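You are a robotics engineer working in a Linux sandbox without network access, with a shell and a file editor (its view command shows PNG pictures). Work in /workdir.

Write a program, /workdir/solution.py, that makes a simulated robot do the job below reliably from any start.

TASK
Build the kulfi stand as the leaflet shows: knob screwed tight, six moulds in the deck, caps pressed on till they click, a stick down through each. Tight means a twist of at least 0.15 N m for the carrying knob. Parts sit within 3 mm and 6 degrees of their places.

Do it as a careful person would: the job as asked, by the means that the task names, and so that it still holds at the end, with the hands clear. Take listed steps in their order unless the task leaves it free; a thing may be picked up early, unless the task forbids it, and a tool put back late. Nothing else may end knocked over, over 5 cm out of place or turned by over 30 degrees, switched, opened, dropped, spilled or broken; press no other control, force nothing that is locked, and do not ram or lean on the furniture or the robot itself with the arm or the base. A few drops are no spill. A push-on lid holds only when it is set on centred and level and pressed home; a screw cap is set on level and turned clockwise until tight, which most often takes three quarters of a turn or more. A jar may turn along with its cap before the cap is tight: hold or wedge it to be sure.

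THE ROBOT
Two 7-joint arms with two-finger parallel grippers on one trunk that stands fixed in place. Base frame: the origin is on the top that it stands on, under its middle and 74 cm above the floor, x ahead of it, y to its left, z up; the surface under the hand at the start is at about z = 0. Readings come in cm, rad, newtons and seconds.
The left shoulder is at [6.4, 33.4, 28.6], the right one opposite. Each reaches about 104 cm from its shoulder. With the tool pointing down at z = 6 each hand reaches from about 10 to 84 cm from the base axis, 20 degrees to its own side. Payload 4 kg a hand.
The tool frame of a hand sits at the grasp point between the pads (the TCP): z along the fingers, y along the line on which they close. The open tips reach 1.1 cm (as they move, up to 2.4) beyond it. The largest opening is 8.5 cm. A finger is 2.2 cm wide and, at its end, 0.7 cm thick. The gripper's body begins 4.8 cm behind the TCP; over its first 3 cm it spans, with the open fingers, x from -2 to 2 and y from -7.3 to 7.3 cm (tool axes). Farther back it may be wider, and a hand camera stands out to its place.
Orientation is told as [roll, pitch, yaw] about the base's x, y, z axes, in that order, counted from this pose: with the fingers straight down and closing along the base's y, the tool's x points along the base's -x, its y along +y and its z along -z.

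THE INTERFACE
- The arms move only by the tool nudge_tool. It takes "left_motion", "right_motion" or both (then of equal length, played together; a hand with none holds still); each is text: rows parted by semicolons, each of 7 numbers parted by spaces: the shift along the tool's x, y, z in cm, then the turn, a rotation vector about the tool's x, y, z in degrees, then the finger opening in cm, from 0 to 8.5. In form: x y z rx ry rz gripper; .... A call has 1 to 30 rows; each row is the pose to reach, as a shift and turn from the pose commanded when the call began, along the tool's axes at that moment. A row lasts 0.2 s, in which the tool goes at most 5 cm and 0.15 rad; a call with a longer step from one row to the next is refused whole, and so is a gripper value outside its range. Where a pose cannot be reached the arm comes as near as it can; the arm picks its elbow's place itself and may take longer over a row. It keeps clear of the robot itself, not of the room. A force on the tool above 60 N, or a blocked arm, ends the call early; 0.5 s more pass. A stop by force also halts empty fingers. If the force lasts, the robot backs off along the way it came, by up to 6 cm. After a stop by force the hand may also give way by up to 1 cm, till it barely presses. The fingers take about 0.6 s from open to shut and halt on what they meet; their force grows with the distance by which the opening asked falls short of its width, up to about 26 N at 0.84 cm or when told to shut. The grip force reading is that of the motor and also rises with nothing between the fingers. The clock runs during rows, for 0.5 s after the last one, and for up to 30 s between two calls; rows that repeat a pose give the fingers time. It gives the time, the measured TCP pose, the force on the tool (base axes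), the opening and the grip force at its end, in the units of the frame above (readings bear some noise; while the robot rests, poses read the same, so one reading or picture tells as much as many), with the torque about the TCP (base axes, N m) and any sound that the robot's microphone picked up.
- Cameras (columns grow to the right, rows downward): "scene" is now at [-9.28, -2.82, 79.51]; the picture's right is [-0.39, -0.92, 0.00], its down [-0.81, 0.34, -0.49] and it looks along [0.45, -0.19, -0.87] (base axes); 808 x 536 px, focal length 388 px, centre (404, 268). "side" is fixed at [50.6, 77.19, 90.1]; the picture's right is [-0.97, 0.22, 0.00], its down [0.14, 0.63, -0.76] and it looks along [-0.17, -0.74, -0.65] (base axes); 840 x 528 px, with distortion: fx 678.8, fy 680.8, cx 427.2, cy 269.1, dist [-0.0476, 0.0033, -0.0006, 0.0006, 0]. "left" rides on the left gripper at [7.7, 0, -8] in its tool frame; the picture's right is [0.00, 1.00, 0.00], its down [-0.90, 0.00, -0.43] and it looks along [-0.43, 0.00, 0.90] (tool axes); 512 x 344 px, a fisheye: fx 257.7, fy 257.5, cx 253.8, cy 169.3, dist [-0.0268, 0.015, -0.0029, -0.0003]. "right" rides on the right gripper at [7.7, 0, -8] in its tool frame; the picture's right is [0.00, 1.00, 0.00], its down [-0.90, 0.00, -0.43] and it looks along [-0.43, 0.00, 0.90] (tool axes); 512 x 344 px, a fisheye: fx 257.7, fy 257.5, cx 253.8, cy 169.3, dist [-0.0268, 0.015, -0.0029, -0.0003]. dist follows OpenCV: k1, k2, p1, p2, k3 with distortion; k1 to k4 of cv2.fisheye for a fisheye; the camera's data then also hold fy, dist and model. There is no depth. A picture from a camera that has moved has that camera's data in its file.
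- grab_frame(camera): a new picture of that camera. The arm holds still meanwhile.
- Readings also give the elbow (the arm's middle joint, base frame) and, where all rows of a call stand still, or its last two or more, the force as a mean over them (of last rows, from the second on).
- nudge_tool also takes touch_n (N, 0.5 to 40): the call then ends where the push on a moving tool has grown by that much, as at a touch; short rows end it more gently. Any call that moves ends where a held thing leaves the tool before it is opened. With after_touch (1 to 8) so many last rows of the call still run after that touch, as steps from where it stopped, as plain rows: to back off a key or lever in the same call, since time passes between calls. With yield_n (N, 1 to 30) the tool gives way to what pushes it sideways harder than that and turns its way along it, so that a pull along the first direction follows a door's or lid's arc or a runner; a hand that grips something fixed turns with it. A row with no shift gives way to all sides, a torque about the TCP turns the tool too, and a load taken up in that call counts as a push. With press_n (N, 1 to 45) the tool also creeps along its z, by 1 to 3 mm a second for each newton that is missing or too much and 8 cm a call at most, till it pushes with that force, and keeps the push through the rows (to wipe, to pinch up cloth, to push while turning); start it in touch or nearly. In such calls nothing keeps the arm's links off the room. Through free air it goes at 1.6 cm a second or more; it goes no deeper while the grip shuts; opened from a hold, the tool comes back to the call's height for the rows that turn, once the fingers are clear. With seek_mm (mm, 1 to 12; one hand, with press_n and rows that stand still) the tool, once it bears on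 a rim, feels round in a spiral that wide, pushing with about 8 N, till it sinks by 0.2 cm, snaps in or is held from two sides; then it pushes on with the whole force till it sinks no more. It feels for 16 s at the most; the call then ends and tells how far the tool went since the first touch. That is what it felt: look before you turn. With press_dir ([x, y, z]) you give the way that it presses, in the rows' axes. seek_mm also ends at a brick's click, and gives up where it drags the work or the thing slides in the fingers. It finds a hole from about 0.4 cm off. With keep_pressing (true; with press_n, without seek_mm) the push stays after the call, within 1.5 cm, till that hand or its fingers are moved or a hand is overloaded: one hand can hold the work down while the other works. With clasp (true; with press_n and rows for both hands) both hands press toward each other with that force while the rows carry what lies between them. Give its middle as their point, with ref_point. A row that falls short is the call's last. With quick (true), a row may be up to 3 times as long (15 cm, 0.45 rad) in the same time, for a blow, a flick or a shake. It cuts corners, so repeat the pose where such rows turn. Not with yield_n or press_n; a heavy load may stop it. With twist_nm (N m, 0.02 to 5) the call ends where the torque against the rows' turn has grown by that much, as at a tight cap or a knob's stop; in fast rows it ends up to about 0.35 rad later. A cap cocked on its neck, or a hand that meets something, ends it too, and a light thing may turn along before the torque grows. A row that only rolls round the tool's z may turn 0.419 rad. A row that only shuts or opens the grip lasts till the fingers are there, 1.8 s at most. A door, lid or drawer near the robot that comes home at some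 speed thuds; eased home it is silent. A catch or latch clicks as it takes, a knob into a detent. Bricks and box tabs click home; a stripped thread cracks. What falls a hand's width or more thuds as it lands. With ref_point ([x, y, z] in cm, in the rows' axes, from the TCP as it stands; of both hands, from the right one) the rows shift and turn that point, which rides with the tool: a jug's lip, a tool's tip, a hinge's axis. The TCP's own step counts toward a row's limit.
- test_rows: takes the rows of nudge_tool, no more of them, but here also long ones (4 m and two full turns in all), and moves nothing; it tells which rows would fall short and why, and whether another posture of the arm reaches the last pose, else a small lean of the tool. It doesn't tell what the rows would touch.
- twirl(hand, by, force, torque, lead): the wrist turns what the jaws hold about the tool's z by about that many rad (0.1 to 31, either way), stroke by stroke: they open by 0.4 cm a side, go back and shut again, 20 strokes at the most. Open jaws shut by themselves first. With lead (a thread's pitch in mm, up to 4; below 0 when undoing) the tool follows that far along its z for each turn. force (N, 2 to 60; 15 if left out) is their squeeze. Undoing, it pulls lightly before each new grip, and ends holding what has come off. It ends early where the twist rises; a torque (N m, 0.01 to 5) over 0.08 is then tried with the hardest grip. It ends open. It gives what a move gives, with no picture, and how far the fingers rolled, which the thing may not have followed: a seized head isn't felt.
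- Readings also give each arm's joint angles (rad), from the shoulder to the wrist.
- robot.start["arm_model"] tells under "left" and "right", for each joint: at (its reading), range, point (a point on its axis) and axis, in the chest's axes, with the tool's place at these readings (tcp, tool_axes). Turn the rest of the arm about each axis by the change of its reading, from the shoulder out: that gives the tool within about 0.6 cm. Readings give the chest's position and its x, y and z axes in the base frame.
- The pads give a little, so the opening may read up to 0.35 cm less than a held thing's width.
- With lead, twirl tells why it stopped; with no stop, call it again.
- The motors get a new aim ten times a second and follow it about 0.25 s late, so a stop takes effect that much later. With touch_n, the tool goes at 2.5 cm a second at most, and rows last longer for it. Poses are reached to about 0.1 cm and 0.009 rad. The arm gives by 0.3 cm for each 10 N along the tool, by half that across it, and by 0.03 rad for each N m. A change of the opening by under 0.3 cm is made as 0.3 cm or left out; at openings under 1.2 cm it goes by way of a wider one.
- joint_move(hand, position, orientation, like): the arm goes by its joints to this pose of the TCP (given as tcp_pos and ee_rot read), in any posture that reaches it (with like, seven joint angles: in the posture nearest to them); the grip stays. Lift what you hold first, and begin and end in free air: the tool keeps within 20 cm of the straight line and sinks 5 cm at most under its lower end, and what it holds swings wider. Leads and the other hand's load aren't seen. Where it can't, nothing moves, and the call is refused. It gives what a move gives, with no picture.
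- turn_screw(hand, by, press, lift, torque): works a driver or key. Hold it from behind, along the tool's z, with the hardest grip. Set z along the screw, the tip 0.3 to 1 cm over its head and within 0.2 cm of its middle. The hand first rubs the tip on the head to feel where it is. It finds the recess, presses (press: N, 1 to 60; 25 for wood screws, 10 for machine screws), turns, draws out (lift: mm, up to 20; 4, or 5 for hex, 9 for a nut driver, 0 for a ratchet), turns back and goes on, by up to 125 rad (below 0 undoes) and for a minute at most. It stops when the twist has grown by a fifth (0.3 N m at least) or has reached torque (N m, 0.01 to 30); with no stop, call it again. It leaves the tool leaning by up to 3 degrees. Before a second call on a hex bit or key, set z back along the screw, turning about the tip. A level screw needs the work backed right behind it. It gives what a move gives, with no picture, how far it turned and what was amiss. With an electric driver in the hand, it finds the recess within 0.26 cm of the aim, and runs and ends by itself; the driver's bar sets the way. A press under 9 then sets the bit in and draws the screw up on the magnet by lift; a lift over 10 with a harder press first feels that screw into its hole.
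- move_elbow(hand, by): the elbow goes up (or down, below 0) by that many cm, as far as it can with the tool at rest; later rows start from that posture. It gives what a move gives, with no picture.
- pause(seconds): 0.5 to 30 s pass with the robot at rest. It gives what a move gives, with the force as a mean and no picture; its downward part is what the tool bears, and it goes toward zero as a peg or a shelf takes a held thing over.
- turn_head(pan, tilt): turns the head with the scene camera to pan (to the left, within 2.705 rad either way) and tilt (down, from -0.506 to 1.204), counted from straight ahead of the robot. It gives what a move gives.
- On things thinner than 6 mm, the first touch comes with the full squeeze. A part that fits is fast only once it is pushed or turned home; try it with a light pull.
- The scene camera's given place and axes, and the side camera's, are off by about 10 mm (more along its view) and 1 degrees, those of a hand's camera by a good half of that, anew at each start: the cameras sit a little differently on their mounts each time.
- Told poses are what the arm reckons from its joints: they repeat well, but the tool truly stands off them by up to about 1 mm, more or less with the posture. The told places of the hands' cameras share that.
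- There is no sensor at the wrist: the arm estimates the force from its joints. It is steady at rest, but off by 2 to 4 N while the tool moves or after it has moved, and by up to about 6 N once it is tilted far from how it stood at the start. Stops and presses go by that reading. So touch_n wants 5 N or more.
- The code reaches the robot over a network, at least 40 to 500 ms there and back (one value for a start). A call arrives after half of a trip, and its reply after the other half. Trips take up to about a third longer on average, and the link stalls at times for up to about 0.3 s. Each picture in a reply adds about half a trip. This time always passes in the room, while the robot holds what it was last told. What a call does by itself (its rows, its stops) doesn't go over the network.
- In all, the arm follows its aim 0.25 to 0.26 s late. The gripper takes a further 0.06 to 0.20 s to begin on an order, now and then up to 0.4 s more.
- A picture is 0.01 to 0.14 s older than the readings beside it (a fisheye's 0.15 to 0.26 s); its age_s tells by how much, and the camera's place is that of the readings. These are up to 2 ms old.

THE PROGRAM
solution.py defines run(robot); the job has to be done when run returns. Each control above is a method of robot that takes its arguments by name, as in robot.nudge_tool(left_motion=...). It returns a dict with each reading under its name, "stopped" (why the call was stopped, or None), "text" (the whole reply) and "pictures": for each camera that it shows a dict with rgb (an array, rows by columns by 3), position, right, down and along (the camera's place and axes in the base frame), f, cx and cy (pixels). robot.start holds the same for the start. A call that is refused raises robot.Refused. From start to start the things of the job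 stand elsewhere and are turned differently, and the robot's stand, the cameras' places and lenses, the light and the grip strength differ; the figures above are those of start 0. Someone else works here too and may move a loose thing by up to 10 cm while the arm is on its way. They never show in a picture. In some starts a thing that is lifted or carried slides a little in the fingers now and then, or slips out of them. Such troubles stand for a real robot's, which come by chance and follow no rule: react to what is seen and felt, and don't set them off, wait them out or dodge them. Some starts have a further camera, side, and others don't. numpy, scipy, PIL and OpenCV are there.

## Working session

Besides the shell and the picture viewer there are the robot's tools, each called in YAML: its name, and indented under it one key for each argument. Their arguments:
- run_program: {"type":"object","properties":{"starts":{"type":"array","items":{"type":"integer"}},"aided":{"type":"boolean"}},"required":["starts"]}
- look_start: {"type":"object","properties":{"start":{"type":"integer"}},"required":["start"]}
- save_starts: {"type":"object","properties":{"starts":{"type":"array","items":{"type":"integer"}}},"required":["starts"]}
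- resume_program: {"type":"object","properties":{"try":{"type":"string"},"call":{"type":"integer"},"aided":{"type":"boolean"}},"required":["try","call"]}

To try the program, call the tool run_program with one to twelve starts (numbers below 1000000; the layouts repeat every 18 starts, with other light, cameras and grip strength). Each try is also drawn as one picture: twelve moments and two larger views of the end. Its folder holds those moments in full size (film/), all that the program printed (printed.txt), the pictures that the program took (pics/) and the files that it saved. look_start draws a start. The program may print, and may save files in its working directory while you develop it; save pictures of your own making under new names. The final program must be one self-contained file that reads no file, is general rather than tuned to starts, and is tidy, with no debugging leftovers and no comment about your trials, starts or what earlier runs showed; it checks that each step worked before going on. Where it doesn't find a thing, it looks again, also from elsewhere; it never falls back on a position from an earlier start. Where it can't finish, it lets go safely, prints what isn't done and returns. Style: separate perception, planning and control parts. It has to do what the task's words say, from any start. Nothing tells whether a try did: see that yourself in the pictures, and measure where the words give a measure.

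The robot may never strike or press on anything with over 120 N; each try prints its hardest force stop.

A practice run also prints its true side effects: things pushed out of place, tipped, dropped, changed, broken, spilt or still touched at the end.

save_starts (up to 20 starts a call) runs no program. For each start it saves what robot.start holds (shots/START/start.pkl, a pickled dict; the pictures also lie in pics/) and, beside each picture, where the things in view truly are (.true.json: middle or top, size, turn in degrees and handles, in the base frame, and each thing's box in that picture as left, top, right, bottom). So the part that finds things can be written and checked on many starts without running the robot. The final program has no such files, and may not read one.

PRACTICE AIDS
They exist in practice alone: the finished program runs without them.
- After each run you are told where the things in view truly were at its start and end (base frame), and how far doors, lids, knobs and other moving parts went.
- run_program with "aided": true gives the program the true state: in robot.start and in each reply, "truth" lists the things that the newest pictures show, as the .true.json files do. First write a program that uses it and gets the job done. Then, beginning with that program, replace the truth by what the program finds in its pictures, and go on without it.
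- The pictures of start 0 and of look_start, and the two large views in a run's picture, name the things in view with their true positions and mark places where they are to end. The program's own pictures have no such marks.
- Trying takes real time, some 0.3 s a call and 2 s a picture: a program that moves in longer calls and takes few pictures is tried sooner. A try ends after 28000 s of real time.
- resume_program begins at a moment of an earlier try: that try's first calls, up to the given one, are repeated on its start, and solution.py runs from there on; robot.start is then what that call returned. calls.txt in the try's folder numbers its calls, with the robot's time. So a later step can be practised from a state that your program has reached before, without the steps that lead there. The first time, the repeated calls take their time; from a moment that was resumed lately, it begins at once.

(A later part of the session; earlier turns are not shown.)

```bash
cd /workdir && cat src/e_plan.py
```

```text
# ======================================================================================
# Planning
# ======================================================================================

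SHOULDERS = {"right": np.array([6.0, -33.0, 28.58]), "left": np.array([6.0, 33.0, 28.58])}
INWARD = {"right": 1.0, "left": -1.0}
UPPER_ARM, FOREARM, HAND_LENGTH = 42.08, 31.43, 30.95
JOINT_LIMITS = np.array([2.6, 2.1, 3.0, 2.5, 2.6, 1.98, 2.8])

# The camera, the gripper's body and the wrist as balls: x, y, z in the tool frame and radius.
HAND_BALLS = np.array([(7.7, -1.0, -9.3, 2.7), (7.7, 1.0, -9.3, 2.7), (4.5, 0.0, -9.8, 3.0),
                       *((0.0, 0.0, z, 4.3) for z in (-11.0, -14.0, -17.0, -20.0)),
                       *((0.0, 0.0, z, 5.5) for z in (-24.0, -27.5, -31.0))])

# Poses round a shoulder: azimuth toward the other arm, radius, height, twist of the hand.
PARK = {"right": (-1.15, 30, 34, 0.0), "left": (-0.4, 30, 35, 0.0)}
SURVEYS = (
    (("left", ((0.0, 40, 32, 0.0), (0.3, 32, 26, -1.4), (0.7, 48, 32, 0.0), (0.8, 36, 26, 1.4), (1.05, 32, 30, 0.0))),
     ("right", ((-1.3, 36, 34, 0.0), (-0.73, 48, 32, 0.0), (-0.6, 36, 26, 1.4), (-0.1, 44, 32, 0.0),
                (0.15, 32, 26, -1.4), (0.6, 48, 32, 0.0), (0.75, 36, 26, 1.4), (1.0, 32, 30, 0.0)))),
    (("left", ((-0.2, 34, 28, -1.0), (0.2, 46, 30, 0.8), (0.6, 30, 28, 0.6), (1.0, 42, 28, -0.9))),
     ("right", ((-1.1, 46, 30, -0.8), (-1.0, 28, 28, 0.0), (-0.45, 50, 30, -1.4), (-0.3, 28, 28, 0.0),
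                (0.3, 44, 30, 1.0), (0.5, 28, 28, -0.3), (1.0, 42, 28, -0.9)))),
)


def joint_angles(hand, pose):
    """The arm's posture with the elbow straight over the line from shoulder to wrist."""
    wrist = pose.pos - HAND_LENGTH * pose.axes[:, 2] - SHOULDERS[hand]
    swing = np.arctan2(wrist[1], wrist[0])
    elbow = np.arccos(np.clip((wrist @ wrist - UPPER_ARM ** 2 - FOREARM ** 2) / (2 * UPPER_ARM * FOREARM), -1, 1))
    lift = np.arctan2(np.hypot(*wrist[:2]), wrist[2]) \
        - np.arctan2(FOREARM * np.sin(elbow), UPPER_ARM + FOREARM * np.cos(elbow))
    rest = Rotation.from_euler("ZY", [swing, lift + elbow]).as_matrix().T @ pose.axes @ np.diag([-1, -1, 1])
    roll = np.arctan2(rest[1, 2], rest[0, 2])
    rest = Rotation.from_euler("Z", -roll).as_matrix() @ rest
    bend, spin = np.arctan2(rest[0, 2], rest[2, 2]), np.arctan2(rest[1, 0], rest[1, 1])
    side = INWARD[hand]
    return np.array([side * swing, lift, 0.0, elbow, -side * roll, bend, -side * spin])


def reaches(hand, pose):
    """Whether the joints allow a pose, with the arm clear of the mast and of the other shoulder.

    A wrist that is nearly straight can't bend sideways without spinning round.
    """
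    angles = joint_angles(hand, pose)
    shoulder = SHOULDERS[hand][:2]
    arm = np.linspace(shoulder, (pose.pos - HAND_LENGTH * pose.axes[:, 2])[:2], 20)
    return angles[3] > 0.35 and np.all(abs(angles) < JOINT_LIMITS) and (angles[5] > 0.25 or abs(angles[4]) < 0.6) \
        and np.linalg.norm(arm - MAST, axis=1).min() > 10.5 and distance(arm[-1], shoulder * [1, -1]) > 16.0


def azimuth(hand, xy):
    return float(np.arctan2(*(xy[:2] - SHOULDERS[hand][:2])[::-1]))


def to_polar(hand, pose):
    """Azimuth, radius, height, twist and lean of a pose round a shoulder."""
    swing = azimuth(hand, pose.pos)
    return np.array([swing, distance(pose.pos, SHOULDERS[hand]), pose.pos[2], wrap(pose.heading - swing), pose.lean])


def from_polar(hand, polar):
    swing, radius, z, twist, lean = polar
    return Pose.pointing(at_height(SHOULDERS[hand][:2] + radius * unit(swing), z), swing + twist, lean)


def station(hand, swing, radius, z, twist):
    return from_polar(hand, (INWARD[hand] * swing, radius, z, INWARD[hand] * twist, 0.0))


def arc(hand, start, goal, bulge=0.0):
    """Poses from start to goal that swing round the shoulder, so the arm keeps its posture."""
    a, b = to_polar(hand, start), to_polar(hand, goal)
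    swing, radius, z, twist, lean = b - a
    length = np.linalg.norm([swing * (max(a[1], b[1]) + bulge), abs(radius) + np.pi * bulge, z])
    count = int(max(length / 4.0, np.hypot(swing + twist, lean) / 0.13, abs(swing) / 0.13)) + 1
    return [from_polar(hand, a + (b - a) * share + [0, bulge * np.sin(np.pi * share), 0, 0, 0])
            for share in np.arange(1, count + 1) / count]


def as_balls(points):
    return np.column_stack([points, np.zeros(len(points))])


@cache
def hand_balls(opening):
    """Points all over the fingers, closest together at their tips, and balls for the rest of the hand."""
    fingers = np.vstack([box_points(box, 0.8 + 0.1 * abs(box[0][2])) for box in finger_boxes(opening)])
    return np.vstack([as_balls(fingers), HAND_BALLS])


@dataclass
class Grip:
    """How a part sits in the hand: its foot and its axis in the tool frame."""
    kind: Kind
    foot: np.ndarray
    axis: np.ndarray
    width: float
    yaw: float

    @staticmethod
    def on(thing, pose, width):
        return Grip(thing.kind, pose.local(thing.point(0.0)), thing.axis @ pose.axes, width, thing.yaw - pose.heading)

    @staticmethod
    def usual(kind, lean=0.0):
        """The grip on an upright part. A leaning hand takes it near the lower corner of its pads."""
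        tip, aside = tip_reach(kind.width), 0.7 if lean else 0.0
        pose = Pose.pointing((kind.grip - tip + (1.1 - aside) * abs(np.sin(lean))) * UP, 0.0, lean)
        return Grip.on(Thing(kind, np.zeros(2)), pose.shifted(-pose.axes @ [aside, 0.0, tip]), kind.width)

    def shut(self):
        """The grip once the pads have brought the part into line between them."""
        return replace(self, foot=self.foot * [1, 0, 1], axis=normed(self.axis * [1, 0, 1]))

    @property
    def opening(self):
        return round(max(self.kind.opening, self.width + 1.7), 1)

    @property
    def lean(self):
        """The hand's lean at which the part is upright."""
        return float(np.arctan2(self.axis[0], -self.axis[2]))

    def lean_for(self, tilt):
        """The least lean of the hand that gives the part a tilt."""
        return min(wrap(self.lean + tilt), wrap(self.lean - tilt), key=abs)

    def part(self, pose=Pose(np.zeros(3), np.eye(3))):
        foot = pose.place(self.foot)
        return Thing(self.kind, foot[:2], pose.heading + self.yaw, foot[2], axis=pose.axes @ self.axis)

    def anchor(self, lean):
        """The point of the tool frame that lies under the part's middle, level with its lowest point."""
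        pose = Pose.pointing(np.zeros(3), 0.0, lean)
        part = self.part(pose)
        return pose.local(at_height(part.middle[:2], part.hull()[:, 2].min()))

    def balls(self):
        return np.vstack([hand_balls(round(self.width, 1)), as_balls(self.part().hull())])

    def pinches(self):
        """Whether the part would be in the way of the open hand."""
        hull = self.part().hull()
        return any(((hull > low) & (hull < high)).all(axis=1).any() for low, high in finger_boxes(self.opening))


class Obstacles:
    """The known parts and the trunk as upright drums, whatever isn't bare table as a steep hill, and a wall behind."""

    SLOPE, HILL_TOP = 2.5, 28.0

    def __init__(self, scene, ignored=()):
        self.ground = scene.ground
        self.drums = np.vstack([TRUNK] + [t.drums() for t in scene.things if t not in ignored])

    def gaps(self, pose, balls):
        """The least distance from some balls to the table, the hills, the wall and each drum near them."""
        points, radii = pose.place(balls[:, :3]), balls[:, 3]
        low, high = points.min(axis=0)[:2], points.max(axis=0)[:2]
        outside = np.maximum(low - self.drums[:, :2], self.drums[:, :2] - high).max(axis=1)
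        drums = self.drums[outside - self.drums[:, 2] < 8.0]
        aside = np.linalg.norm(points[:, None, :2] - drums[:, :2], axis=2) - drums[:, 2]
        above = points[:, 2:] - drums[:, 3]
        to_drums = np.hypot(np.maximum(aside, 0), np.maximum(above, 0)) + np.minimum(np.maximum(aside, above), 0)
        to_slope = (self.SLOPE * self.ground.room_at(points[:, :2]) + points[:, 2]) / np.hypot(self.SLOPE, 1)
        to_hills, to_wall = np.maximum(to_slope, points[:, 2] - self.HILL_TOP), self.ground.far_edge - 2.0 - points[:, 0]
        return (np.column_stack([points[:, 2], to_hills, to_wall, to_drums]) - radii[:, None]).min(axis=0)

    def crowding(self, pose, opening, least=0.3):
        """A cost for how near the open hand comes to things; infinite if it is nearer than least."""
        to_table, to_hills, *others = self.gaps(pose, hand_balls(opening))
        if min(to_table, to_hills + 1.3, *others) < least:
            return np.inf
        return (np.maximum(2.5 - np.array([to_hills, *others]), 0) ** 2).sum()


@dataclass
class Choice:
    cost: float
    hand: str
    pose: Pose
    grip: Grip


@dataclass
class Transfer:
    """How to fetch a part. With a stopover it is set down there to be gripped anew."""
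    cost: float
    thing: Thing
    grasp: Choice
    stopover: Choice = None


def cheapest(options):
    return min(filter(None, options), key=lambda option: option.cost, default=None)


class Planner:
    LEANS = (-0.2, -0.35, -0.5, -0.65)
    DETOUR = 4.0

    def __init__(self, scene):
        self.scene = scene
        self.refused = []

    def allows(self, hand, pose):
        """Whether the arm reaches a pose with its wrist clear of the wall."""
        return reaches(hand, pose) and pose.place([0, 0, -HAND_LENGTH])[0] < self.scene.ground.far_edge - 11.0

    def refuse(self, choice):
        self.refused.append(choice)

    def can_work(self, hand, pose):
        """Whether a hand may go down to a pose and rise from it again."""
        return self.allows(hand, pose) and reaches(hand, pose.raised(12.0)) and not any(
            c.hand == hand and distance(c.pose.pos, pose.pos) < 1.0 and np.linalg.norm(c.pose.turn_to(pose)) < 0.25
            for c in self.refused)

    def hold(self, hand, grip, xy, z, lean=None, twist=0.0, keen=False, ignored=()):
        """The roomiest pose that has a gripped part over xy with its lowest point at z, or None.

        Unless the hand's lean is given, the part is upright.
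        """
        below = [t for t in self.scene.things if distance(t.xy, xy) < 1.0]
        obstacles = Obstacles(self.scene, [*below, *ignored])
        lean = grip.lean if lean is None else lean
        anchor, choices = grip.anchor(lean), []
        for turn in np.arange(-3.0, 3.1, 0.2):
            pose = Pose.pointing(at_height(xy, z), azimuth(hand, xy) + turn, lean)
            pose = pose.shifted(-pose.axes @ anchor)
            if self.can_work(hand, pose):
                cost = obstacles.crowding(pose, grip.opening) + 0.1 * turn ** 2 + 3 * abs(lean)
                choices.append(Choice(cost + (20 if keen else 0.15) * abs(turn - twist), hand, pose, grip))
        return cheapest(choice for choice in choices if choice.cost < np.inf)

    def placers(self, kind, site):
        return [hand for hand in HANDS if self.hold(hand, Grip.usual(kind), site, HOME[kind])]

    def transfer(self, things, site, hand_at_work):
        """The easiest way to bring one of some like, upright things to a site on the stand."""
        kind = things[0].kind
        placers = self.placers(kind, site)

        def toll(hand, *places):
            stretch = max(distance(xy, SHOULDERS[hand]) for xy in places)
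            return max(stretch - 58, 0) + 3 * (hand != hand_at_work) + 2 * (hand != "right")

        plans = []
        for thing, hand in product(things, placers):
            grasp = self.hold(hand, Grip.usual(kind), thing.xy, thing.foot)
            if grasp:
                cost = grasp.cost + toll(hand, thing.xy, site) + 0.02 * distance(thing.xy, site)
                plans.append(Transfer(cost, thing, grasp))
        if kind not in (DECK, STICK) and all(plan.cost > self.DETOUR for plan in plans):
            for thing, hand in product(things, HANDS):
                grasp = cheapest(self.hold(hand, Grip.usual(kind, lean), thing.xy, thing.foot) for lean in (0, *self.LEANS))
                if grasp and (grasp.pose.lean < -0.1 or hand not in placers or toll(hand, site) > 6):
                    for down in islice(self.stopovers(thing, grasp, site), 1):
                        cost = self.DETOUR + grasp.cost + down.cost + toll(hand, thing.xy)
                        plans.append(Transfer(cost, thing, grasp, down))
        return cheapest(plans)

    def stopovers(self, thing, grasp, site, lean=None):
        """Poses that set a grasped thing down on a bare spot from which it can be brought to the site, best first."""
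        hand, kind, upright = grasp.hand, thing.kind, lean is None
        placers = self.placers(kind, site) or [hand]
        placer = min(placers, key=lambda other: distance(site, SHOULDERS[other]) + 10 * (other != hand))
        spots = self.scene.ground.xy[::3, ::3].reshape(-1, 2)
        room = np.min([self.scene.ground.room_at(spots) - 2] +
                      [t.gap_to(spots) for t in self.scene.things if t is not thing], axis=0)
        room -= kind.radius if upright else max(kind.radius, kind.length / 2)
        cost = 0.03 * (np.linalg.norm(spots - thing.xy, axis=1) + np.linalg.norm(spots - site, axis=1)) \
            + 0.3 * np.maximum(7 - room, 0) ** 2
        spans = {other: np.linalg.norm(spots - SHOULDERS[other][:2], axis=1) for other in HANDS}
        usable = np.flatnonzero((room > 2.0) & (abs(spans[placer] - 43) < 14) & (spans[hand] < 60))
        twist = to_polar(hand, grasp.pose)[3]
        for i in sorted(usable, key=lambda i: cost[i])[:25]:
            down = self.hold(hand, grasp.grip, spots[i], 0.0 if upright else 0.5, lean, twist, ignored=[thing])
            if down and self.hold(placer, Grip.usual(kind), spots[i], 0.0, ignored=[thing]) \
                    and self.route(hand, grasp.pose.raised(3.0), down.pose.raised(3.0), grasp.grip.balls(), [thing]):
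                yield down

    def route(self, hand, start, goal, balls, ignored=()):
        """Up, round the shoulder and down again, as low as leaves room for the hand's balls; or None."""
        obstacles = Obstacles(self.scene, ignored)
        best, best_gap = None, 0.0
        levelling = (False, True) if max(abs(start.lean), abs(goal.lean)) > 0.1 else (False,)
        heights = np.arange(min(start.pos[2], goal.pos[2]), 44.0, 1.5)
        for level, bulge, cruise in product(levelling, (0.0, 5.0, 10.0), heights):
            rise, fall = (pose.at(z=max(pose.pos[2], cruise)) for pose in (start, goal))
            across = arc(hand, rise.levelled(), fall.levelled(), bulge) if level else arc(hand, rise, fall, bulge)
            if level:
                across = rise.line_to(rise.levelled()) + across + fall.levelled().line_to(fall)
            gap = 2.5
            for pose in [rise] + across:
                gap = min(gap, obstacles.gaps(pose, balls).min())
                if gap <= best_gap:
                    break
            if gap > best_gap and all(self.allows(hand, pose) for pose in across[2:]):
                best, best_gap = start.line_to(rise) + across + fall.line_to(goal, 3.0), gap + 0.3
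            if best_gap > 2.5:
                break
        return best

    def lookout(self, hand, xy, z, twist, back=0.0):
        """The pose over a place, or back from it on the camera's side, if that is in reach and has room."""
        heading = azimuth(hand, xy) + twist
        pose = Pose.pointing(at_height(xy + back * unit(heading), z), heading)
        return pose if self.allows(hand, pose) and Obstacles(self.scene).gaps(pose, hand_balls(8.5)).min() > 1.5 else None

    def lookouts(self, hand, xy, spots):
        return list(filter(None, (self.lookout(hand, xy, *spot) for spot in spots)))

    def round_trip(self, hand, xy):
        """Poses from which the camera sees a place from all sides."""
        sides = [self.lookouts(hand, xy, [(z, twist, back) for back in (9.0, 3.0, -5.0) for z in (20.0, 26.0, 32.0)])[:1]
                 for twist in (-2.3, -1.15, 0.0, 1.15, 2.3)]
        return [pose for side in sides for pose in side]


class Rescuer:
    """Plans how to get a fallen part upright again."""

    HEIGHTS = {MOULD: (5.0, 6.5, 3.0), CAP: (0.5, 1.6), STICK: (12.4, 11.2, 9.0, 6.8)}
    RESTING = {MOULD: 1.46, CAP: np.pi, STICK: np.pi / 2}
    BITES = (1.3, 0.8, 0.45, 0.22)
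    TOPPLES = 1.05   # a cap that is let go with less tilt than this falls upright

    def __init__(self, planner):
        self.planner, self.scene = planner, planner.scene

    def grasps(self, thing, ignored=()):
        """The ways to grip a fallen part across its axis, easiest first."""
        kind, grasps = thing.kind, []
        obstacles = Obstacles(self.scene, [thing, *ignored])
        tip = thing.point(kind.length)
        ends = [thing, Thing(kind, tip[:2], foot=tip[2], axis=-thing.axis)] if kind is STICK else [thing]
        headings = np.arctan2(thing.axis[1], thing.axis[0]) + np.arange(16) * np.pi / 8
        headings = headings[abs(unit(headings + np.pi / 2) @ thing.axis[:2]) < 0.25]
        leans = (-0.5, -0.25, 0.0, 0.25, 0.5, 0.75, *([1.25] if kind is CAP else []))
        for part, height, heading, lean in product(ends, self.HEIGHTS[kind], headings, leans):
            width = 2 * (kind.radius_at(height) if height < kind.length else kind.tiers[-1][0])
            pose = Pose.pointing(part.point(height), heading, lean)
            corner = 1.1 * abs(np.sin(lean))
            pose = pose.shifted((corner - tip_reach(width)) * pose.axes[:, 2] + corner * (1 + np.cos(lean)) * UP)
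            hands = [hand for hand in HANDS if self.planner.can_work(hand, pose)]
            for bite in self.BITES if hands else ():
                grip = Grip.on(part, pose.raised(-bite), width)
                cost = obstacles.crowding(pose.raised(-bite), grip.opening, 0.02)
                if cost < np.inf and not grip.pinches():
                    cost = 0.3 * cost + 3 * abs(lean) - 2 * bite + 0.5 * self.HEIGHTS[kind].index(height)
                    grasps += [Choice(cost + 0.03 * distance(pose.pos, SHOULDERS[hand]), hand, pose.raised(-bite), grip.shut())
                               for hand in hands]
                    break
        return sorted(grasps, key=lambda grasp: grasp.cost + 2 * abs(grasp.grip.lean))

    def righting(self, thing, grasps, site):
        """A grasp with which a stick can go straight into its cap, or another part be stood on the table."""
        tried = set()
        for grasp in grasps:
            hand, grip = grasp.hand, grasp.grip
            lean = float(np.clip(grip.lean, -0.85, 1.65))
            if thing.kind is STICK:
                home = self.planner.hold(hand, grip, site, HOME[STICK], ignored=[thing])
                if home and home.pose.place([0, 0, 2.0])[2] > ENTRY[STICK] + 1.4 and self.planner.route(
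                        hand, grasp.pose.raised(3.0), home.pose.raised(15.0), grip.balls(), [thing]):
                    return Transfer(grasp.cost, thing, grasp)
            elif abs(grip.lean - lean) < (self.TOPPLES if thing.kind is CAP else 0.01) and (hand, round(lean, 1)) not in tried:
                tried.add((hand, round(lean, 1)))
                for down in self.planner.stopovers(thing, grasp, site, None if lean == grip.lean else lean):
                    return Transfer(grasp.cost, thing, grasp, down)
        return None

    def layings(self, thing, grasp, site):
        """Poses that put a grasped part on the table without righting it."""
        lean = grasp.grip.lean_for(self.RESTING.get(thing.kind, 0.0))
        yield from self.planner.stopovers(thing, grasp, site, float(np.clip(lean, -0.6, 1.0)))

    def plan(self, thing, site):
        """Rights the part if that can be done from where it lies; if not, lays it where it can. None if neither works."""
        grasps = self.grasps(thing)
        if plan := self.righting(thing, grasps, site):
            return plan
        for grasp in sorted(grasps, key=lambda grasp: grasp.cost)[:3]:
            for down in islice(self.layings(thing, grasp, site), 0, None, 3):
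                laid = grasp.grip.part(down.pose.raised(-0.5))
                if self.righting(laid, self.grasps(laid, [thing]), site):
                    return Transfer(grasp.cost, thing, grasp, down)
        return None
```

```bash
cd /workdir && cat src/f_control.py src/z_dev.py
```

```text
# ======================================================================================
# Control
# ======================================================================================

POINTING_DOWN = np.diag([-1.0, 1.0, -1.0])


class Lost(Trouble):
    """A part is no longer where it should be; thing tells where it was last."""

    def __init__(self, thing, how):
        super().__init__(f"the {thing.kind.name} {how}")
        self.thing = thing


class Arm:
    """One arm: its last readings, the pose that it was last told, and its grip on what it holds."""

    def __init__(self, robot, hand):
        self.robot, self.hand, self.eye = robot, hand, Eye()
        self.load, self.slid = None, False
        self.note(robot.start)
        self.aim, self.opening = self.pose, min(self.width, 8.5)

    def order(self, tool, **arguments):
        try:
            return getattr(self.robot, tool)(**arguments)
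        except self.robot.Refused as refusal:
            raise Trouble(f"{tool} was refused: {refusal}") from refusal

    def note(self, reply):
        self.reply = reply
        turn = Rotation.from_euler("xyz", self.reading("ee_rot")).as_matrix()
        self.pose = Pose(self.reading("tcp_pos"), turn @ POINTING_DOWN)
        self.width = float(self.reading("width"))

    def reading(self, name):
        return np.array(self.reply[f"{self.hand}_{name}"], float)

    @property
    def foot(self):
        """Where the foot of the held part is."""
        return self.pose.place(self.load.foot)

    def carried(self):
        """The held part where it is now."""
        return self.load.part(self.pose)

    def balls(self):
        return self.load.balls() if self.load else hand_balls(self.opening)

    def rows(self, poses):
        rows = [(*self.aim.local(pose.pos), *np.degrees(self.aim.turn_to(pose)), self.opening) for pose in poses]
        return {f"{self.hand}_motion": "; ".join(" ".join(f"{v:.4f}" for v in row) for row in rows)}

    def can_follow(self, poses):
        sparse = poses[::-(len(poses) // 24 + 1)][::-1]
        return "fall short" not in self.order("test_rows", **self.rows(sparse))["text"]

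    def play(self, poses, **options):
        """One call of rows. Tells whether it was stopped."""
        self.note(self.order("nudge_tool", **self.rows(poses), **options))
        stopped = bool(self.reply["stopped"])
        close = np.linalg.norm(self.pose.pos - poses[-1].pos) < 0.2 \
            and np.linalg.norm(self.pose.turn_to(poses[-1])) < 0.02
        self.aim = poses[-1].toward(self.pose, 0.5) if close and not stopped else self.pose
        if self.load and self.width < 0.6 * self.load.width - 0.1:
            thing, self.load = self.carried(), None
            raise Lost(thing, "has slipped out of the fingers")
        return stopped

    def follow(self, poses):
        """Goes through free air and comes to rest."""
        poses = poses + poses[-1:]
        for chunk in np.array_split(np.arange(len(poses)), -(-len(poses) // 20)):
            stopped = self.play([poses[i] for i in chunk])
            if stopped or np.linalg.norm(self.pose.pos - poses[chunk[-1]].pos) > 1.0:
                raise Trouble(f"the {self.hand} hand didn't get where it was sent")

    def go(self, pose, step=3.0):
        self.follow(self.aim.line_to(pose, step))

    def rise(self, by):
        self.play(self.aim.line_to(self.aim.raised(by), 2.0))

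    def straighten(self, pose):
        """Rises, then goes by the joints to a high pose in the posture that the planner reckons with."""
        self.rise(max(36.0 - self.pose.pos[2], 0.5))
        orientation = Rotation.from_matrix(pose.axes @ POINTING_DOWN).as_euler("xyz")
        self.note(self.order("joint_move", hand=self.hand, position=pose.pos.tolist(), orientation=orientation.tolist(),
                             like=joint_angles(self.hand, pose).tolist()))
        self.aim = self.pose

    def is_twisted(self):
        """Whether the arm has got into another posture than the planner reckons with."""
        return abs(self.reading("joint angles") - joint_angles(self.hand, self.pose)).max() > 2.0

    def lift_elbow(self):
        """Brings the elbow back over the line from shoulder to wrist if it has swung aside."""
        sag = SHOULDERS[self.hand][2] + UPPER_ARM * np.cos(joint_angles(self.hand, self.pose)[1]) - self.reading("elbow")[2]
        if sag > 1.5:
            self.note(self.order("move_elbow", hand=self.hand, by=float(sag)))
            self.aim = self.pose

    def centre(self, xy, tolerance):
        """Shifts sideways till the held part is over xy."""
        for _ in range(3):
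            error = xy - self.foot[:2]
            if np.linalg.norm(error) < tolerance:
                break
            self.play(self.aim.line_to(self.aim.shifted([*error, 0.0])))

    def lower(self, by, force=6.0):
        """Goes down gently. Tells whether it has met something."""
        return self.play(self.aim.line_to(self.aim.raised(-by), max(0.3, by / 28)), touch_n=force)

    def press(self, force):
        """Pushes down and eases off again. Tells whether a snap was heard."""
        at_rest = self.reading("force")[2]
        self.play([self.aim] * 8, press_n=force)
        heard = any(word in self.reply["text"].partition("heard")[2] for word in ("snap", "click"))
        for _ in range(3):
            push = self.reading("force")[2] - at_rest
            if push > 1.0:
                self.play([self.aim.raised(min(0.03 * push + 0.05, 1.0))] * 2)
        return heard

    def roll(self, angle, sink, step, **options):
        """Turns about the tool's axis, going down by sink meanwhile. Tells how far it has turned."""
        start = self.aim
        count = int(np.ceil(abs(angle) / step))
        poses = [Pose(start.place([0, 0, sink * share]), start.axes @ Rotation.from_rotvec([0, 0, angle * share]).as_matrix())
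                 for share in np.arange(1, count + 1) / count]
        if not self.play(poses, **options):
            return angle
        return angle / 2 + wrap(start.turn_to(self.pose)[2] - angle / 2)

    def set_fingers(self, opening):
        self.opening = opening
        self.play([self.aim] * 2)

    def seize(self, thing, width):
        """Shuts the fingers on a thing. Tells whether they hold something of about that width."""
        self.set_fingers(0.0)
        if abs(self.width - width) > (0.3 + 0.1 * width * thing.astray):
            return False
        self.load, self.slid = Grip.on(thing, self.pose, width).shut(), False
        return True

    def release(self):
        """Opens the fingers. Returns the part as it is left."""
        thing, opening, self.load = self.carried(), self.load.opening, None
        self.set_fingers(opening)
        return thing

    def look(self):
        """Takes a picture. A held part is measured in it and then left out of it."""
        picture = self.order("grab_frame", camera=self.hand)["pictures"][self.hand]
        view = View(picture, self.eye, self.pose, self.width)
        if self.load:
            held = self.carried()
            if held.kind is not STICK:
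                fit = held.seen_in(view)
                self.slid = not fit or distance(fit.xy, held.xy) > 0.22
                if not self.slid:
                    held.take([fit])
                    self.load = Grip.on(held, self.pose, self.load.width)
            view.hide(held.hull())
        return view


# ---------------- development only
import sys as _sys, traceback as _tb, pickle as _pk
_LOG = open("log.txt", "w")
_JOB = []
def log(*a):
    print(*a, file=_LOG, flush=True)
def _r(v, n=2):
    return np.round(np.asarray(v, float), n).tolist()
def _stack():
    f, names = _sys._getframe(2), []
    while f:
        if f.f_code.co_name not in ("run", "attempt", "<module>", "play", "<listcomp>", "<genexpr>", "wrapper") and f.f_code.co_filename == _stack.__code__.co_filename:
            names.append(f.f_code.co_name)
        f = f.f_back
    return ">".join(names[::-1])
class Spy:
    def __init__(self, robot):
        self._robot, self.start, self.Refused, self.n = robot, robot.start, robot.Refused, 0
    def __getattr__(self, name):
        def wrapper(**kw):
            self.n += 1
            where = _stack()
            try:
                o = getattr(self._robot, name)(**kw)
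            except self.Refused as e:
                log(self.n, where, "REFUSED", name, e); raise
            h = "left" if "left_motion" in kw or "left" in (kw.get("hand"), kw.get("camera")) else "right"
            opts = {k: v for k, v in kw.items() if not k.endswith("motion") and k not in ("camera", "hand", "like", "orientation", "position")}
            if name == "test_rows":
                log(self.n, where, "test:", o["text"][:300].replace("\n", " ")); return o
            if name == "grab_frame":
                log(self.n, where, "PIC", h); return o
            heard = [l for l in o["text"].split("\n") if "heard" in l]
            tr = ""
            p = np.array(o[h + "_tcp_pos"])
            near = [t for t in o.get("truth", []) if np.hypot(*(p[:2] - t["centre"][:2])) < 2.5]
            if near:
                tr = " T " + "; ".join("%s %s z%s y%s t%s" % (t["name"][-5:], t["centre"][:2], t["foot_top_z"][0], t["yaw"], t["tilt"]) for t in near[-3:])
            if "search" in where or "left the tool" in str(o["stopped"]):
                tr += " ALL " + "; ".join("%s %s z%s y%s t%s" % (t["name"][-5:], t["centre"][:2], t["foot_top_z"], t["yaw"], t["tilt"]) for t in o.get("truth", []) if t["tilt"] > 4)
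            q = o[h + "_joint angles"]
            log(self.n, "%.0fs" % o["time"], where, h[0], _r(p), "F", _r(o[h + "_force"], 0), "Mz %.2f" % o[h + "_moment"][2], "w", o[h + "_width"],
                "q3 %.1f q7 %.1f e%.0f" % (q[2], q[6], o[h + "_elbow"][2]), opts or "", ("STOP " + o["stopped"][:100]) if o["stopped"] else "", *heard, tr)
            return o
        return wrapper
def _trace(cls, name, say):
    f = getattr(cls, name)
    def wrapper(self, *a, **k):
        r = f(self, *a, **k)
        text = say(self, r, *a)
        if text: log("   #", name, text)
        return r
    setattr(cls, name, wrapper)
def _fit(f):
    return "None" if not f else "%s yaw %.3f g %.2f sup %.2f seen %.2f" % (_r(f.xy), f.yaw, f.growth, f.support, f.seen)
def _seen(self, r, view, *a):
    return "%s at %s z%.2f: %s" % (self.kind.name, _r(self.xy), self.foot, _fit(r) if r else "NOT " + _fit(fit_outline(view, self.kind, self.xy, self.foot, self.yaw, .4)))
_trace(Thing, "seen_in", _seen)
_trace(Scene, "find_again", lambda s, r, t, v: "%s %s %s" % (t.kind.name, r, _r(t.xy)))
_trace(Scene, "chart", lambda s, r, v: "; ".join("%s %s %.2f" % (t.kind.name, _r(t.xy, 1), t.merit) for t in s.things if t.kind is not STICK))
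_trace(Scene, "calibrate", lambda s, r, v, g: " ".join(str(_r(np.r_[e.mount[:3], np.degrees(e.mount[3:])])) for e in dict.fromkeys(x.lens.eye for x in v)))
_trace(Arm, "look", lambda s, r: s.load and "offset %s" % _r(s.offset))
_trace(Planner, "transfer", lambda s, r, *a: r and "%s %s cost %.1f %s twist %.1f lean %.2f stop %s" % (r.thing.kind.name, _r(r.thing.xy), r.cost, r.grasp.hand, *to_polar(r.grasp.hand, r.grasp.pose)[3:], r.stopover and _r(r.stopover.pose.pos)))
_GONE = set()
_survey, _undone, _missing = Job.survey, Job.undone, Scene.missing
def _survey2(self):
    if self.scene.things and self.scene.built(KNOB):
        _GONE.update(_missing(self.scene)); _GONE.add(STICK)
        print("DEV skips", [k.name for k in _missing(self.scene)]); return []
    return _survey(self)
def _undone2(self):
    n = lambda k: len(self.scene.built(k))
    need = {CAP: n(MOULD), STICK: n(CAP)}
    return [k for k in _undone(self) if not (k in _GONE and not self.scene.loose(k) and not (self.arm.load and self.arm.load.kind is k)) and (not _GONE or n(k) < need.get(k, 6))]
Job.survey, Job.undone = _survey2, _undone2
def run(robot):
    import builtins
    plain = builtins.print
    def both(*a, **k):
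        plain(*a, **k)
        if "file" not in k: plain("!!", *a, file=_LOG, flush=True)
    globals()["print"] = both
    try:
        Job(Spy(robot)).run()
    except Exception:
        log(_tb.format_exc()); print("DEV CRASH", _tb.format_exc()[-150:])
```

```bash
cd /workdir && cat src/g_job.py
```

```text
# ======================================================================================
# The job
# ======================================================================================

def search_pattern(step):
    """Offsets at which to try a fit: the middle, then two rings round it."""
    inner, outer = unit(np.array([0, 3, 1, 4, 2, 5]) * np.pi / 3), unit(np.arange(12) * np.pi / 6)
    return np.vstack([np.zeros((1, 2)), step * inner, 2 * step * outer])


class Job:
    ATTEMPTS = 8
    SEARCH_STEP = {DECK: 0.13, KNOB: 0.13, MOULD: 0.4, CAP: 0.12, STICK: 0.35}
    STROKE, PITCH = 4.4, 0.125

    def __init__(self, robot):
        self.arms = {hand: Arm(robot, hand) for hand in HANDS}
        self.arm = self.arms["right"]
        self.acquainted = set()
        self.scene = Scene()
        self.planner = Planner(self.scene)
        self.rescuer = Rescuer(self.planner)
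        self.lost = None

    # ---- the steps of the leaflet

    def undone(self):
        """The kinds of parts that are still to be fitted, in the leaflet's order."""
        return [kind for kind in (DECK, KNOB, MOULD, CAP, STICK) if len(self.scene.built(kind)) < kind.count]

    def next_step(self):
        if not self.scene.things:
            return self.begin
        if self.lost:
            return self.search
        steps = {DECK: self.fit_deck, KNOB: self.fit_knob, MOULD: self.fit_mould, CAP: self.fit_cap, STICK: self.fit_stick}
        return next((steps[kind] for kind in self.undone()), None)

    def begin(self):
        for hand in ("left", "right"):
            self.arms[hand].opening = 8.5
            self.arms[hand].straighten(station(hand, *PARK[hand]))
        self.scene.groups += self.survey()

    def fit_deck(self):
        base = self.stand()
        if not self.arm.load:
            self.take_over(self.plan(DECK, base.xy).grasp.hand, base.xy)
            self.inspect(base)
        if self.fetch(DECK, base.xy):
            self.insert(base, lambda: base.xy)
            deck = self.let_go(base.xy, None)
            deck.riders.append(base)
            base.built = True
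            self.inspect(deck)

    def fit_knob(self):
        deck = self.stand()
        if self.fetch(KNOB, deck.xy):
            self.insert(deck, lambda: deck.xy)
            self.screw()
            self.let_go(deck.xy, deck)
            self.arm.lift_elbow()
            self.inspect(deck)

    def fit_mould(self):
        deck = self.stand()
        if self.fetch(MOULD, deck.free_holes()[0]):
            self.insert(deck, lambda: deck.free_holes()[0])
            self.check(self.let_go(deck.free_holes()[0], deck))

    def fit_cap(self):
        mould = self.easiest_site(MOULD)
        if self.fetch(CAP, mould.xy):
            self.insert(mould, lambda: mould.xy)
            if not any(self.arm.press(force) for force in (24, 30, 36)):
                raise Trouble("the cap didn't click")
            self.let_go(self.arm.foot[:2], mould)

    def fit_stick(self):
        cap = self.easiest_site(CAP)
        if self.fetch(STICK, cap.xy):
            self.insert(cap, lambda: cap.xy)
            self.check(self.let_go(cap.xy, cap))

    def stand(self):
        return (self.scene.built(DECK) or self.scene.loose(BASE))[0]

    def easiest_site(self, kind):
        """A fitted part that still lacks its next one. The farthest go first, so that the last is easy to get at."""
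        return max((t for t in self.scene.built(kind) if not t.riders), key=lambda t: round(t.xy[0]))

    # ---- getting about

    def travel(self, pose):
        arm = self.arm
        way = self.planner.route(arm.hand, arm.aim, pose, arm.balls())
        if way is None:
            raise Trouble(f"there is no free way for the {arm.hand} hand")
        arm.follow(way)

    def park(self):
        self.travel(station(self.arm.hand, *PARK[self.arm.hand]))

    def change_to(self, hand):
        if hand != self.arm.hand:
            self.park()
            self.arm = self.arms[hand]

    def take_over(self, hand, xy):
        """Makes a hand the one at work. The first time, its camera is calibrated over xy."""
        self.change_to(hand)
        if hand not in self.acquainted:
            self.arm.opening = 8.5
            spots = ((27, 1.0), (19, 2.1), (19, 0.0), (19, -2.1), (27, -1.0))
            self.scene.refine([self.look_from(pose) for pose in self.planner.lookouts(hand, xy, spots)])
            self.acquainted.add(hand)

    # ---- looking

    def look_from(self, pose):
        self.travel(pose)
        return self.arm.look()

    def survey(self):
        """Looks over the whole table; if a part is missing, from further places, and for fallen parts."""
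        views = []
        for tour in SURVEYS:
            for hand, stations in tour:
                self.change_to(hand)
                self.arm.opening = 8.5
                if views == [] and self.scene.things:
                    self.park()
                for place in stations:
                    self.arm.follow(arc(hand, self.arm.aim, station(hand, *place)))
                    views.append(self.arm.look())
            sightings = self.scene.chart(views)
            if not self.scene.missing():
                return sightings
        for kind in self.scene.missing():
            places = [self.stand().xy] if self.scene.built(DECK) else []
            while kind in self.scene.missing():
                fallen = self.scene.track(kind, views)
                if not (fallen and self.seek(kind, fallen.middle[:2]) or places and self.seek(kind, places.pop())):
                    raise Hopeless(f"a {kind.name} can't be found")
        return sightings

    def search(self):
        """Looks for a lost part where it was last, then on the whole table."""
        found = self.seek(self.lost.kind, self.lost.middle[:2])
        self.lost = None
        if not found:
            self.survey()

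    def seek(self, kind, xy):
        """Looks from all sides for a missing part near xy, however it lies. Tells whether it has been found."""
        for _ in range(3):
            trips = {hand: self.planner.round_trip(hand, xy) for hand in HANDS}
            self.take_over(max(HANDS, key=lambda hand: len(trips[hand]) + 1.5 * (hand == self.arm.hand)), xy)
            self.arm.opening = 8.5
            views = [self.look_from(pose) for pose in trips[self.arm.hand]]
            if self.scene.recognise(kind, views):
                return True
            fallen = self.scene.track(kind, views, xy, 28.0)
            if fallen is None:
                break
            if distance(fallen.middle, xy) < 7.0:
                self.scene.add(fallen)
                return True
            xy = fallen.middle[:2]
        return False

    def measure(self, thing, view):
        """Takes a thing's place from a view. Tells whether it was found."""
        self.scene.refresh(view)
        return self.scene.confirm(thing, view) or self.scene.find_again(thing, view)

    def inspect(self, thing):
        """Looks at a thing from above, and from other sides if it isn't found."""
        twist = np.clip(to_polar(self.arm.hand, self.arm.aim)[3], -1.0, 1.0)
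        for pose in self.planner.lookouts(self.arm.hand, thing.xy, ((19, twist), (27, 0.0), (29, 1.6), (29, -1.6))):
            if self.measure(thing, self.look_from(pose)):
                return
        if thing.built or self.arm.load:
            raise Trouble(f"the {thing.kind.name} can't be seen")
        if thing.kind.grip:
            self.lose(thing, "isn't where it was")
        self.survey()
        raise Trouble(f"the {thing.kind.name} wasn't where it had been")

    def check(self, thing):
        """Makes sure that a part that has just been let go sits in its place."""
        others = self.planner.lookouts(self.arm.hand, thing.xy, ((23, 0.0), (25, 1.6), (25, -1.6)))
        views = chain([self.arm.look()], map(self.look_from, others))
        if not any(self.scene.confirm(thing, view) for view in views):
            self.lose(thing, "isn't in its place")

    def lose(self, thing, how):
        self.scene.remove(thing)
        raise Lost(thing, how)

    # ---- fetching

    def plan(self, kind, site):
        """A fallen part comes first, if it can be got at."""
        if not self.scene.loose(kind):
            self.survey()
            raise Trouble(f"a {kind.name} was missing")
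        things = self.scene.loose(kind)
        for thing in things:
            if thing.astray and (plan := self.rescuer.plan(thing, site)):
                return plan
        things = [thing for thing in things if not thing.astray]
        if things and (plan := self.planner.transfer(things, site, self.arm.hand)):
            return plan
        raise Hopeless(f"no hand can get at a {kind.name}")

    def fetch(self, kind, site):
        """Picks a part of a kind up. Tells whether it is now in a grip in which it can go to the site."""
        if not self.arm.load:
            plan = self.plan(kind, site)
            self.take_over(plan.grasp.hand, plan.thing.xy if plan.stopover else site)
            if self.pick(plan.thing, plan.grasp) and plan.stopover:
                self.set_down(plan.stopover.pose, steady=not plan.thing.astray)
        return bool(self.arm.load)

    def pick(self, thing, grasp):
        """Tells whether the thing is in the hand; if it has moved, the grasp has to be planned anew."""
        arm, kind, planned_at, pose = self.arm, thing.kind, thing.xy, grasp.pose
        arm.opening = grasp.grip.opening
        way = self.planner.route(arm.hand, arm.aim, pose.raised(12.0), arm.balls())
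        if way is None or not arm.can_follow(way + [pose]):
            self.planner.refuse(grasp)
            return False
        arm.follow(way)
        arm.lift_elbow()
        if thing.astray:
            arm.go(pose.raised(5.0))
        for height in () if thing.astray else (4.0, 2.5):
            guide = self.scene.loose(BLOCK)[0] if kind is STICK else thing
            if not self.measure(guide, arm.look()):
                self.inspect(guide)
                return False
            if distance(planned_at, thing.xy) > 0.6:
                return False
            pose = grasp.pose.shifted([*(thing.xy - planned_at), 0.0])
            arm.go(pose.raised(height))
        arm.lower(arm.pose.pos[2] - pose.pos[2] + 0.15 * thing.astray)
        if arm.pose.pos[2] > pose.pos[2] + 0.4 or not arm.seize(thing, grasp.grip.width):
            arm.set_fingers(grasp.grip.opening)
            arm.rise(6.0)
            self.lose(thing, "couldn't be gripped")
        self.scene.remove(thing)
        arm.rise(6.5 if kind is STICK and not thing.astray else 3.0)
        return True

    def set_down(self, pose, steady):
        """Puts the held part on the table. Unless it is sure to stand there, it will be looked for."""
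        arm = self.arm
        self.travel(pose.raised(3.0))
        arm.lower(arm.pose.pos[2] - pose.pos[2] + 0.3)
        thing = arm.release()
        if steady:
            self.scene.add(Thing(thing.kind, thing.xy, thing.yaw))
        else:
            self.lost = thing
        arm.rise(6.0)

    def put_aside(self):
        """Stands the held part on the table, or lays it there if it is a stick, to be gripped anew."""
        arm, site = self.arm, self.stand().xy
        arm.rise(4.0)
        thing, grasp = arm.carried(), Choice(0.0, arm.hand, arm.aim, arm.load)
        spots = self.planner.stopovers(thing, grasp, site) if thing.kind is not STICK else ()
        down = next(chain(spots, self.rescuer.layings(thing, grasp, site)), None)
        if down:
            self.set_down(down.pose, steady=False)

    # ---- fitting

    def insert(self, guide, site):
        """Brings the held part to a site, which goes with the guide, and lowers it in till it stands."""
        arm, kind = self.arm, self.arm.load.kind
        self.sight(guide, site)
        deep = kind in (MOULD, STICK)
        inside = HOME[kind] + 2.5 if deep else HOME[kind] + 1.5 if kind is DECK else ENTRY[kind] - 0.25
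        step, hover = self.SEARCH_STEP[kind], ENTRY[kind] + (2.5 if deep else 0.7)
        for offset in search_pattern(step)[:deep if arm.slid else None]:
            arm.go(arm.aim.shifted(at_height(site() + offset, hover) - arm.foot))
            arm.centre(site() + offset, step / 2)
            met = arm.lower(arm.foot[2] - HOME[kind] + 0.6)
            if met and HOME[kind] + 1.5 < arm.foot[2] < ENTRY[kind] - 1.0:
                met = arm.lower(arm.foot[2] - HOME[kind] + 0.6, 8.0)
            if not met:
                arm.rise(hover - arm.foot[2])
                break
            if arm.foot[2] < inside:
                return
            hover = max(arm.foot[2], ENTRY[kind]) + 0.7
            arm.rise(hover - arm.foot[2])
        why = "has slid in the fingers" if arm.slid else "didn't go in"
        self.put_aside()
        raise Trouble(f"the {kind.name} {why}")

    def sight(self, guide, site):
        """Measures the guide, looking past the held part, and ends high over the site."""
        arm, kind = self.arm, self.arm.load.kind
        twist = self.STROKE / 2 if kind is KNOB else 0.0 if kind is DECK else to_polar(arm.hand, arm.aim)[3]
        for _ in range(3):
            planned_at = site()
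            choice = self.planner.hold(arm.hand, arm.load, planned_at, HOME[kind], None, twist, kind in (KNOB, DECK))
            if choice is None:
                self.put_aside()
                raise Trouble(f"the {arm.hand} hand can't reach the stand")
            tallest = max(t.foot + t.kind.height for t in self.scene.things if t.built or t.kind is BASE)
            above = choice.pose.raised(tallest + 2.7 - HOME[kind])
            aside = [0.0, 19.0 * -INWARD[arm.hand], -5.0] if kind is DECK else [-5.0, 0.0, 0.0]
            if abs(above.lean) > 0.3 or not self.measure(guide, self.look_from(above.shifted(above.axes @ aside))):
                self.inspect(guide)
            if distance(planned_at, site()) < 1.0:
                self.travel(above.shifted([*(site() - planned_at), 0.0]))
                if arm.slid:
                    arm.look()
                return
        raise Trouble("the stand doesn't keep its place")

    def screw(self):
        """Turns the knob clockwise, stroke by stroke, till the twist has stopped two strokes running."""
        arm, turned_in, stops = self.arm, 0.0, 0
        while turned_in < 60.0:
            start = arm.aim
            step = 0.2 if turned_in < 30.0 else 0.15
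            angle = arm.roll(self.STROKE, self.STROKE * self.PITCH / (2 * np.pi), step, twist_nm=2 * TIGHT)
            turned_in += angle
            stops = stops + 1 if angle < (0.6 if stops else self.STROKE) else int(angle < self.STROKE)
            if stops == 2:
                return
            knob = arm.release()
            arm.roll(-angle, 0.0, 0.2)
            arm.go(start.at(z=arm.pose.pos[2]))
            if not arm.seize(knob, KNOB.width):
                raise Lost(knob, "has come off")
        raise Trouble("the knob doesn't get tight")

    def let_go(self, xy, onto):
        held = self.arm.release()
        thing = self.scene.add(Thing(held.kind, np.array(xy), held.yaw, HOME[held.kind], built=True), onto)
        self.arm.rise(6.0)
        return thing

    # ---- the whole

    def work(self):
        """Takes step after step, and after a setback tries again from where things then are."""
        setbacks = idle = 0
        while step := self.next_step():
            fitted = sum(thing.built for thing in self.scene.things)
            try:
                if setbacks and self.arm.is_twisted():
                    self.arm.straighten(station(self.arm.hand, *PARK[self.arm.hand]))
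                step()
            except Trouble as trouble:
                print(f"Setback: {trouble}.")
                self.lost = trouble.thing if isinstance(trouble, Lost) else self.lost
                setbacks += 1
                self.back_off()
            idle += 1
            if sum(thing.built for thing in self.scene.things) > fitted:
                setbacks = idle = 0
            if setbacks > self.ATTEMPTS or idle > 5 * self.ATTEMPTS:
                raise Hopeless("the same step fails again and again")

    def back_off(self):
        try:
            self.arm.rise(float(np.clip(36.0 - self.arm.pose.pos[2], 0.5, 5.0)))
        except Lost as lost:
            self.lost = lost.thing

    def withdraw(self):
        """Puts down what is still held and takes the hand away from the work."""
        arm = self.arm
        with suppress(Trouble):
            if arm.load:
                self.put_aside()
        with suppress(Trouble):
            if arm.load:
                arm.lower(arm.carried().hull()[:, 2].min() + 0.5)
                arm.release()
        try:
            self.park()
        except Trouble:
            with suppress(Trouble):
                arm.rise(max(32.0 - arm.pose.pos[2], 0.5))

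    def run(self):
        try:
            self.work()
            print("The kulfi stand is built.")
        except (Hopeless, Trouble) as reason:
            lacking = (f"{kind.count - len(self.scene.built(kind))} x {kind.name}" for kind in self.undone())
            print(f"Stopped: {reason}. Not fitted: {', '.join(lacking)}.")
        self.withdraw()


def run(robot):
    Job(robot).run()
```

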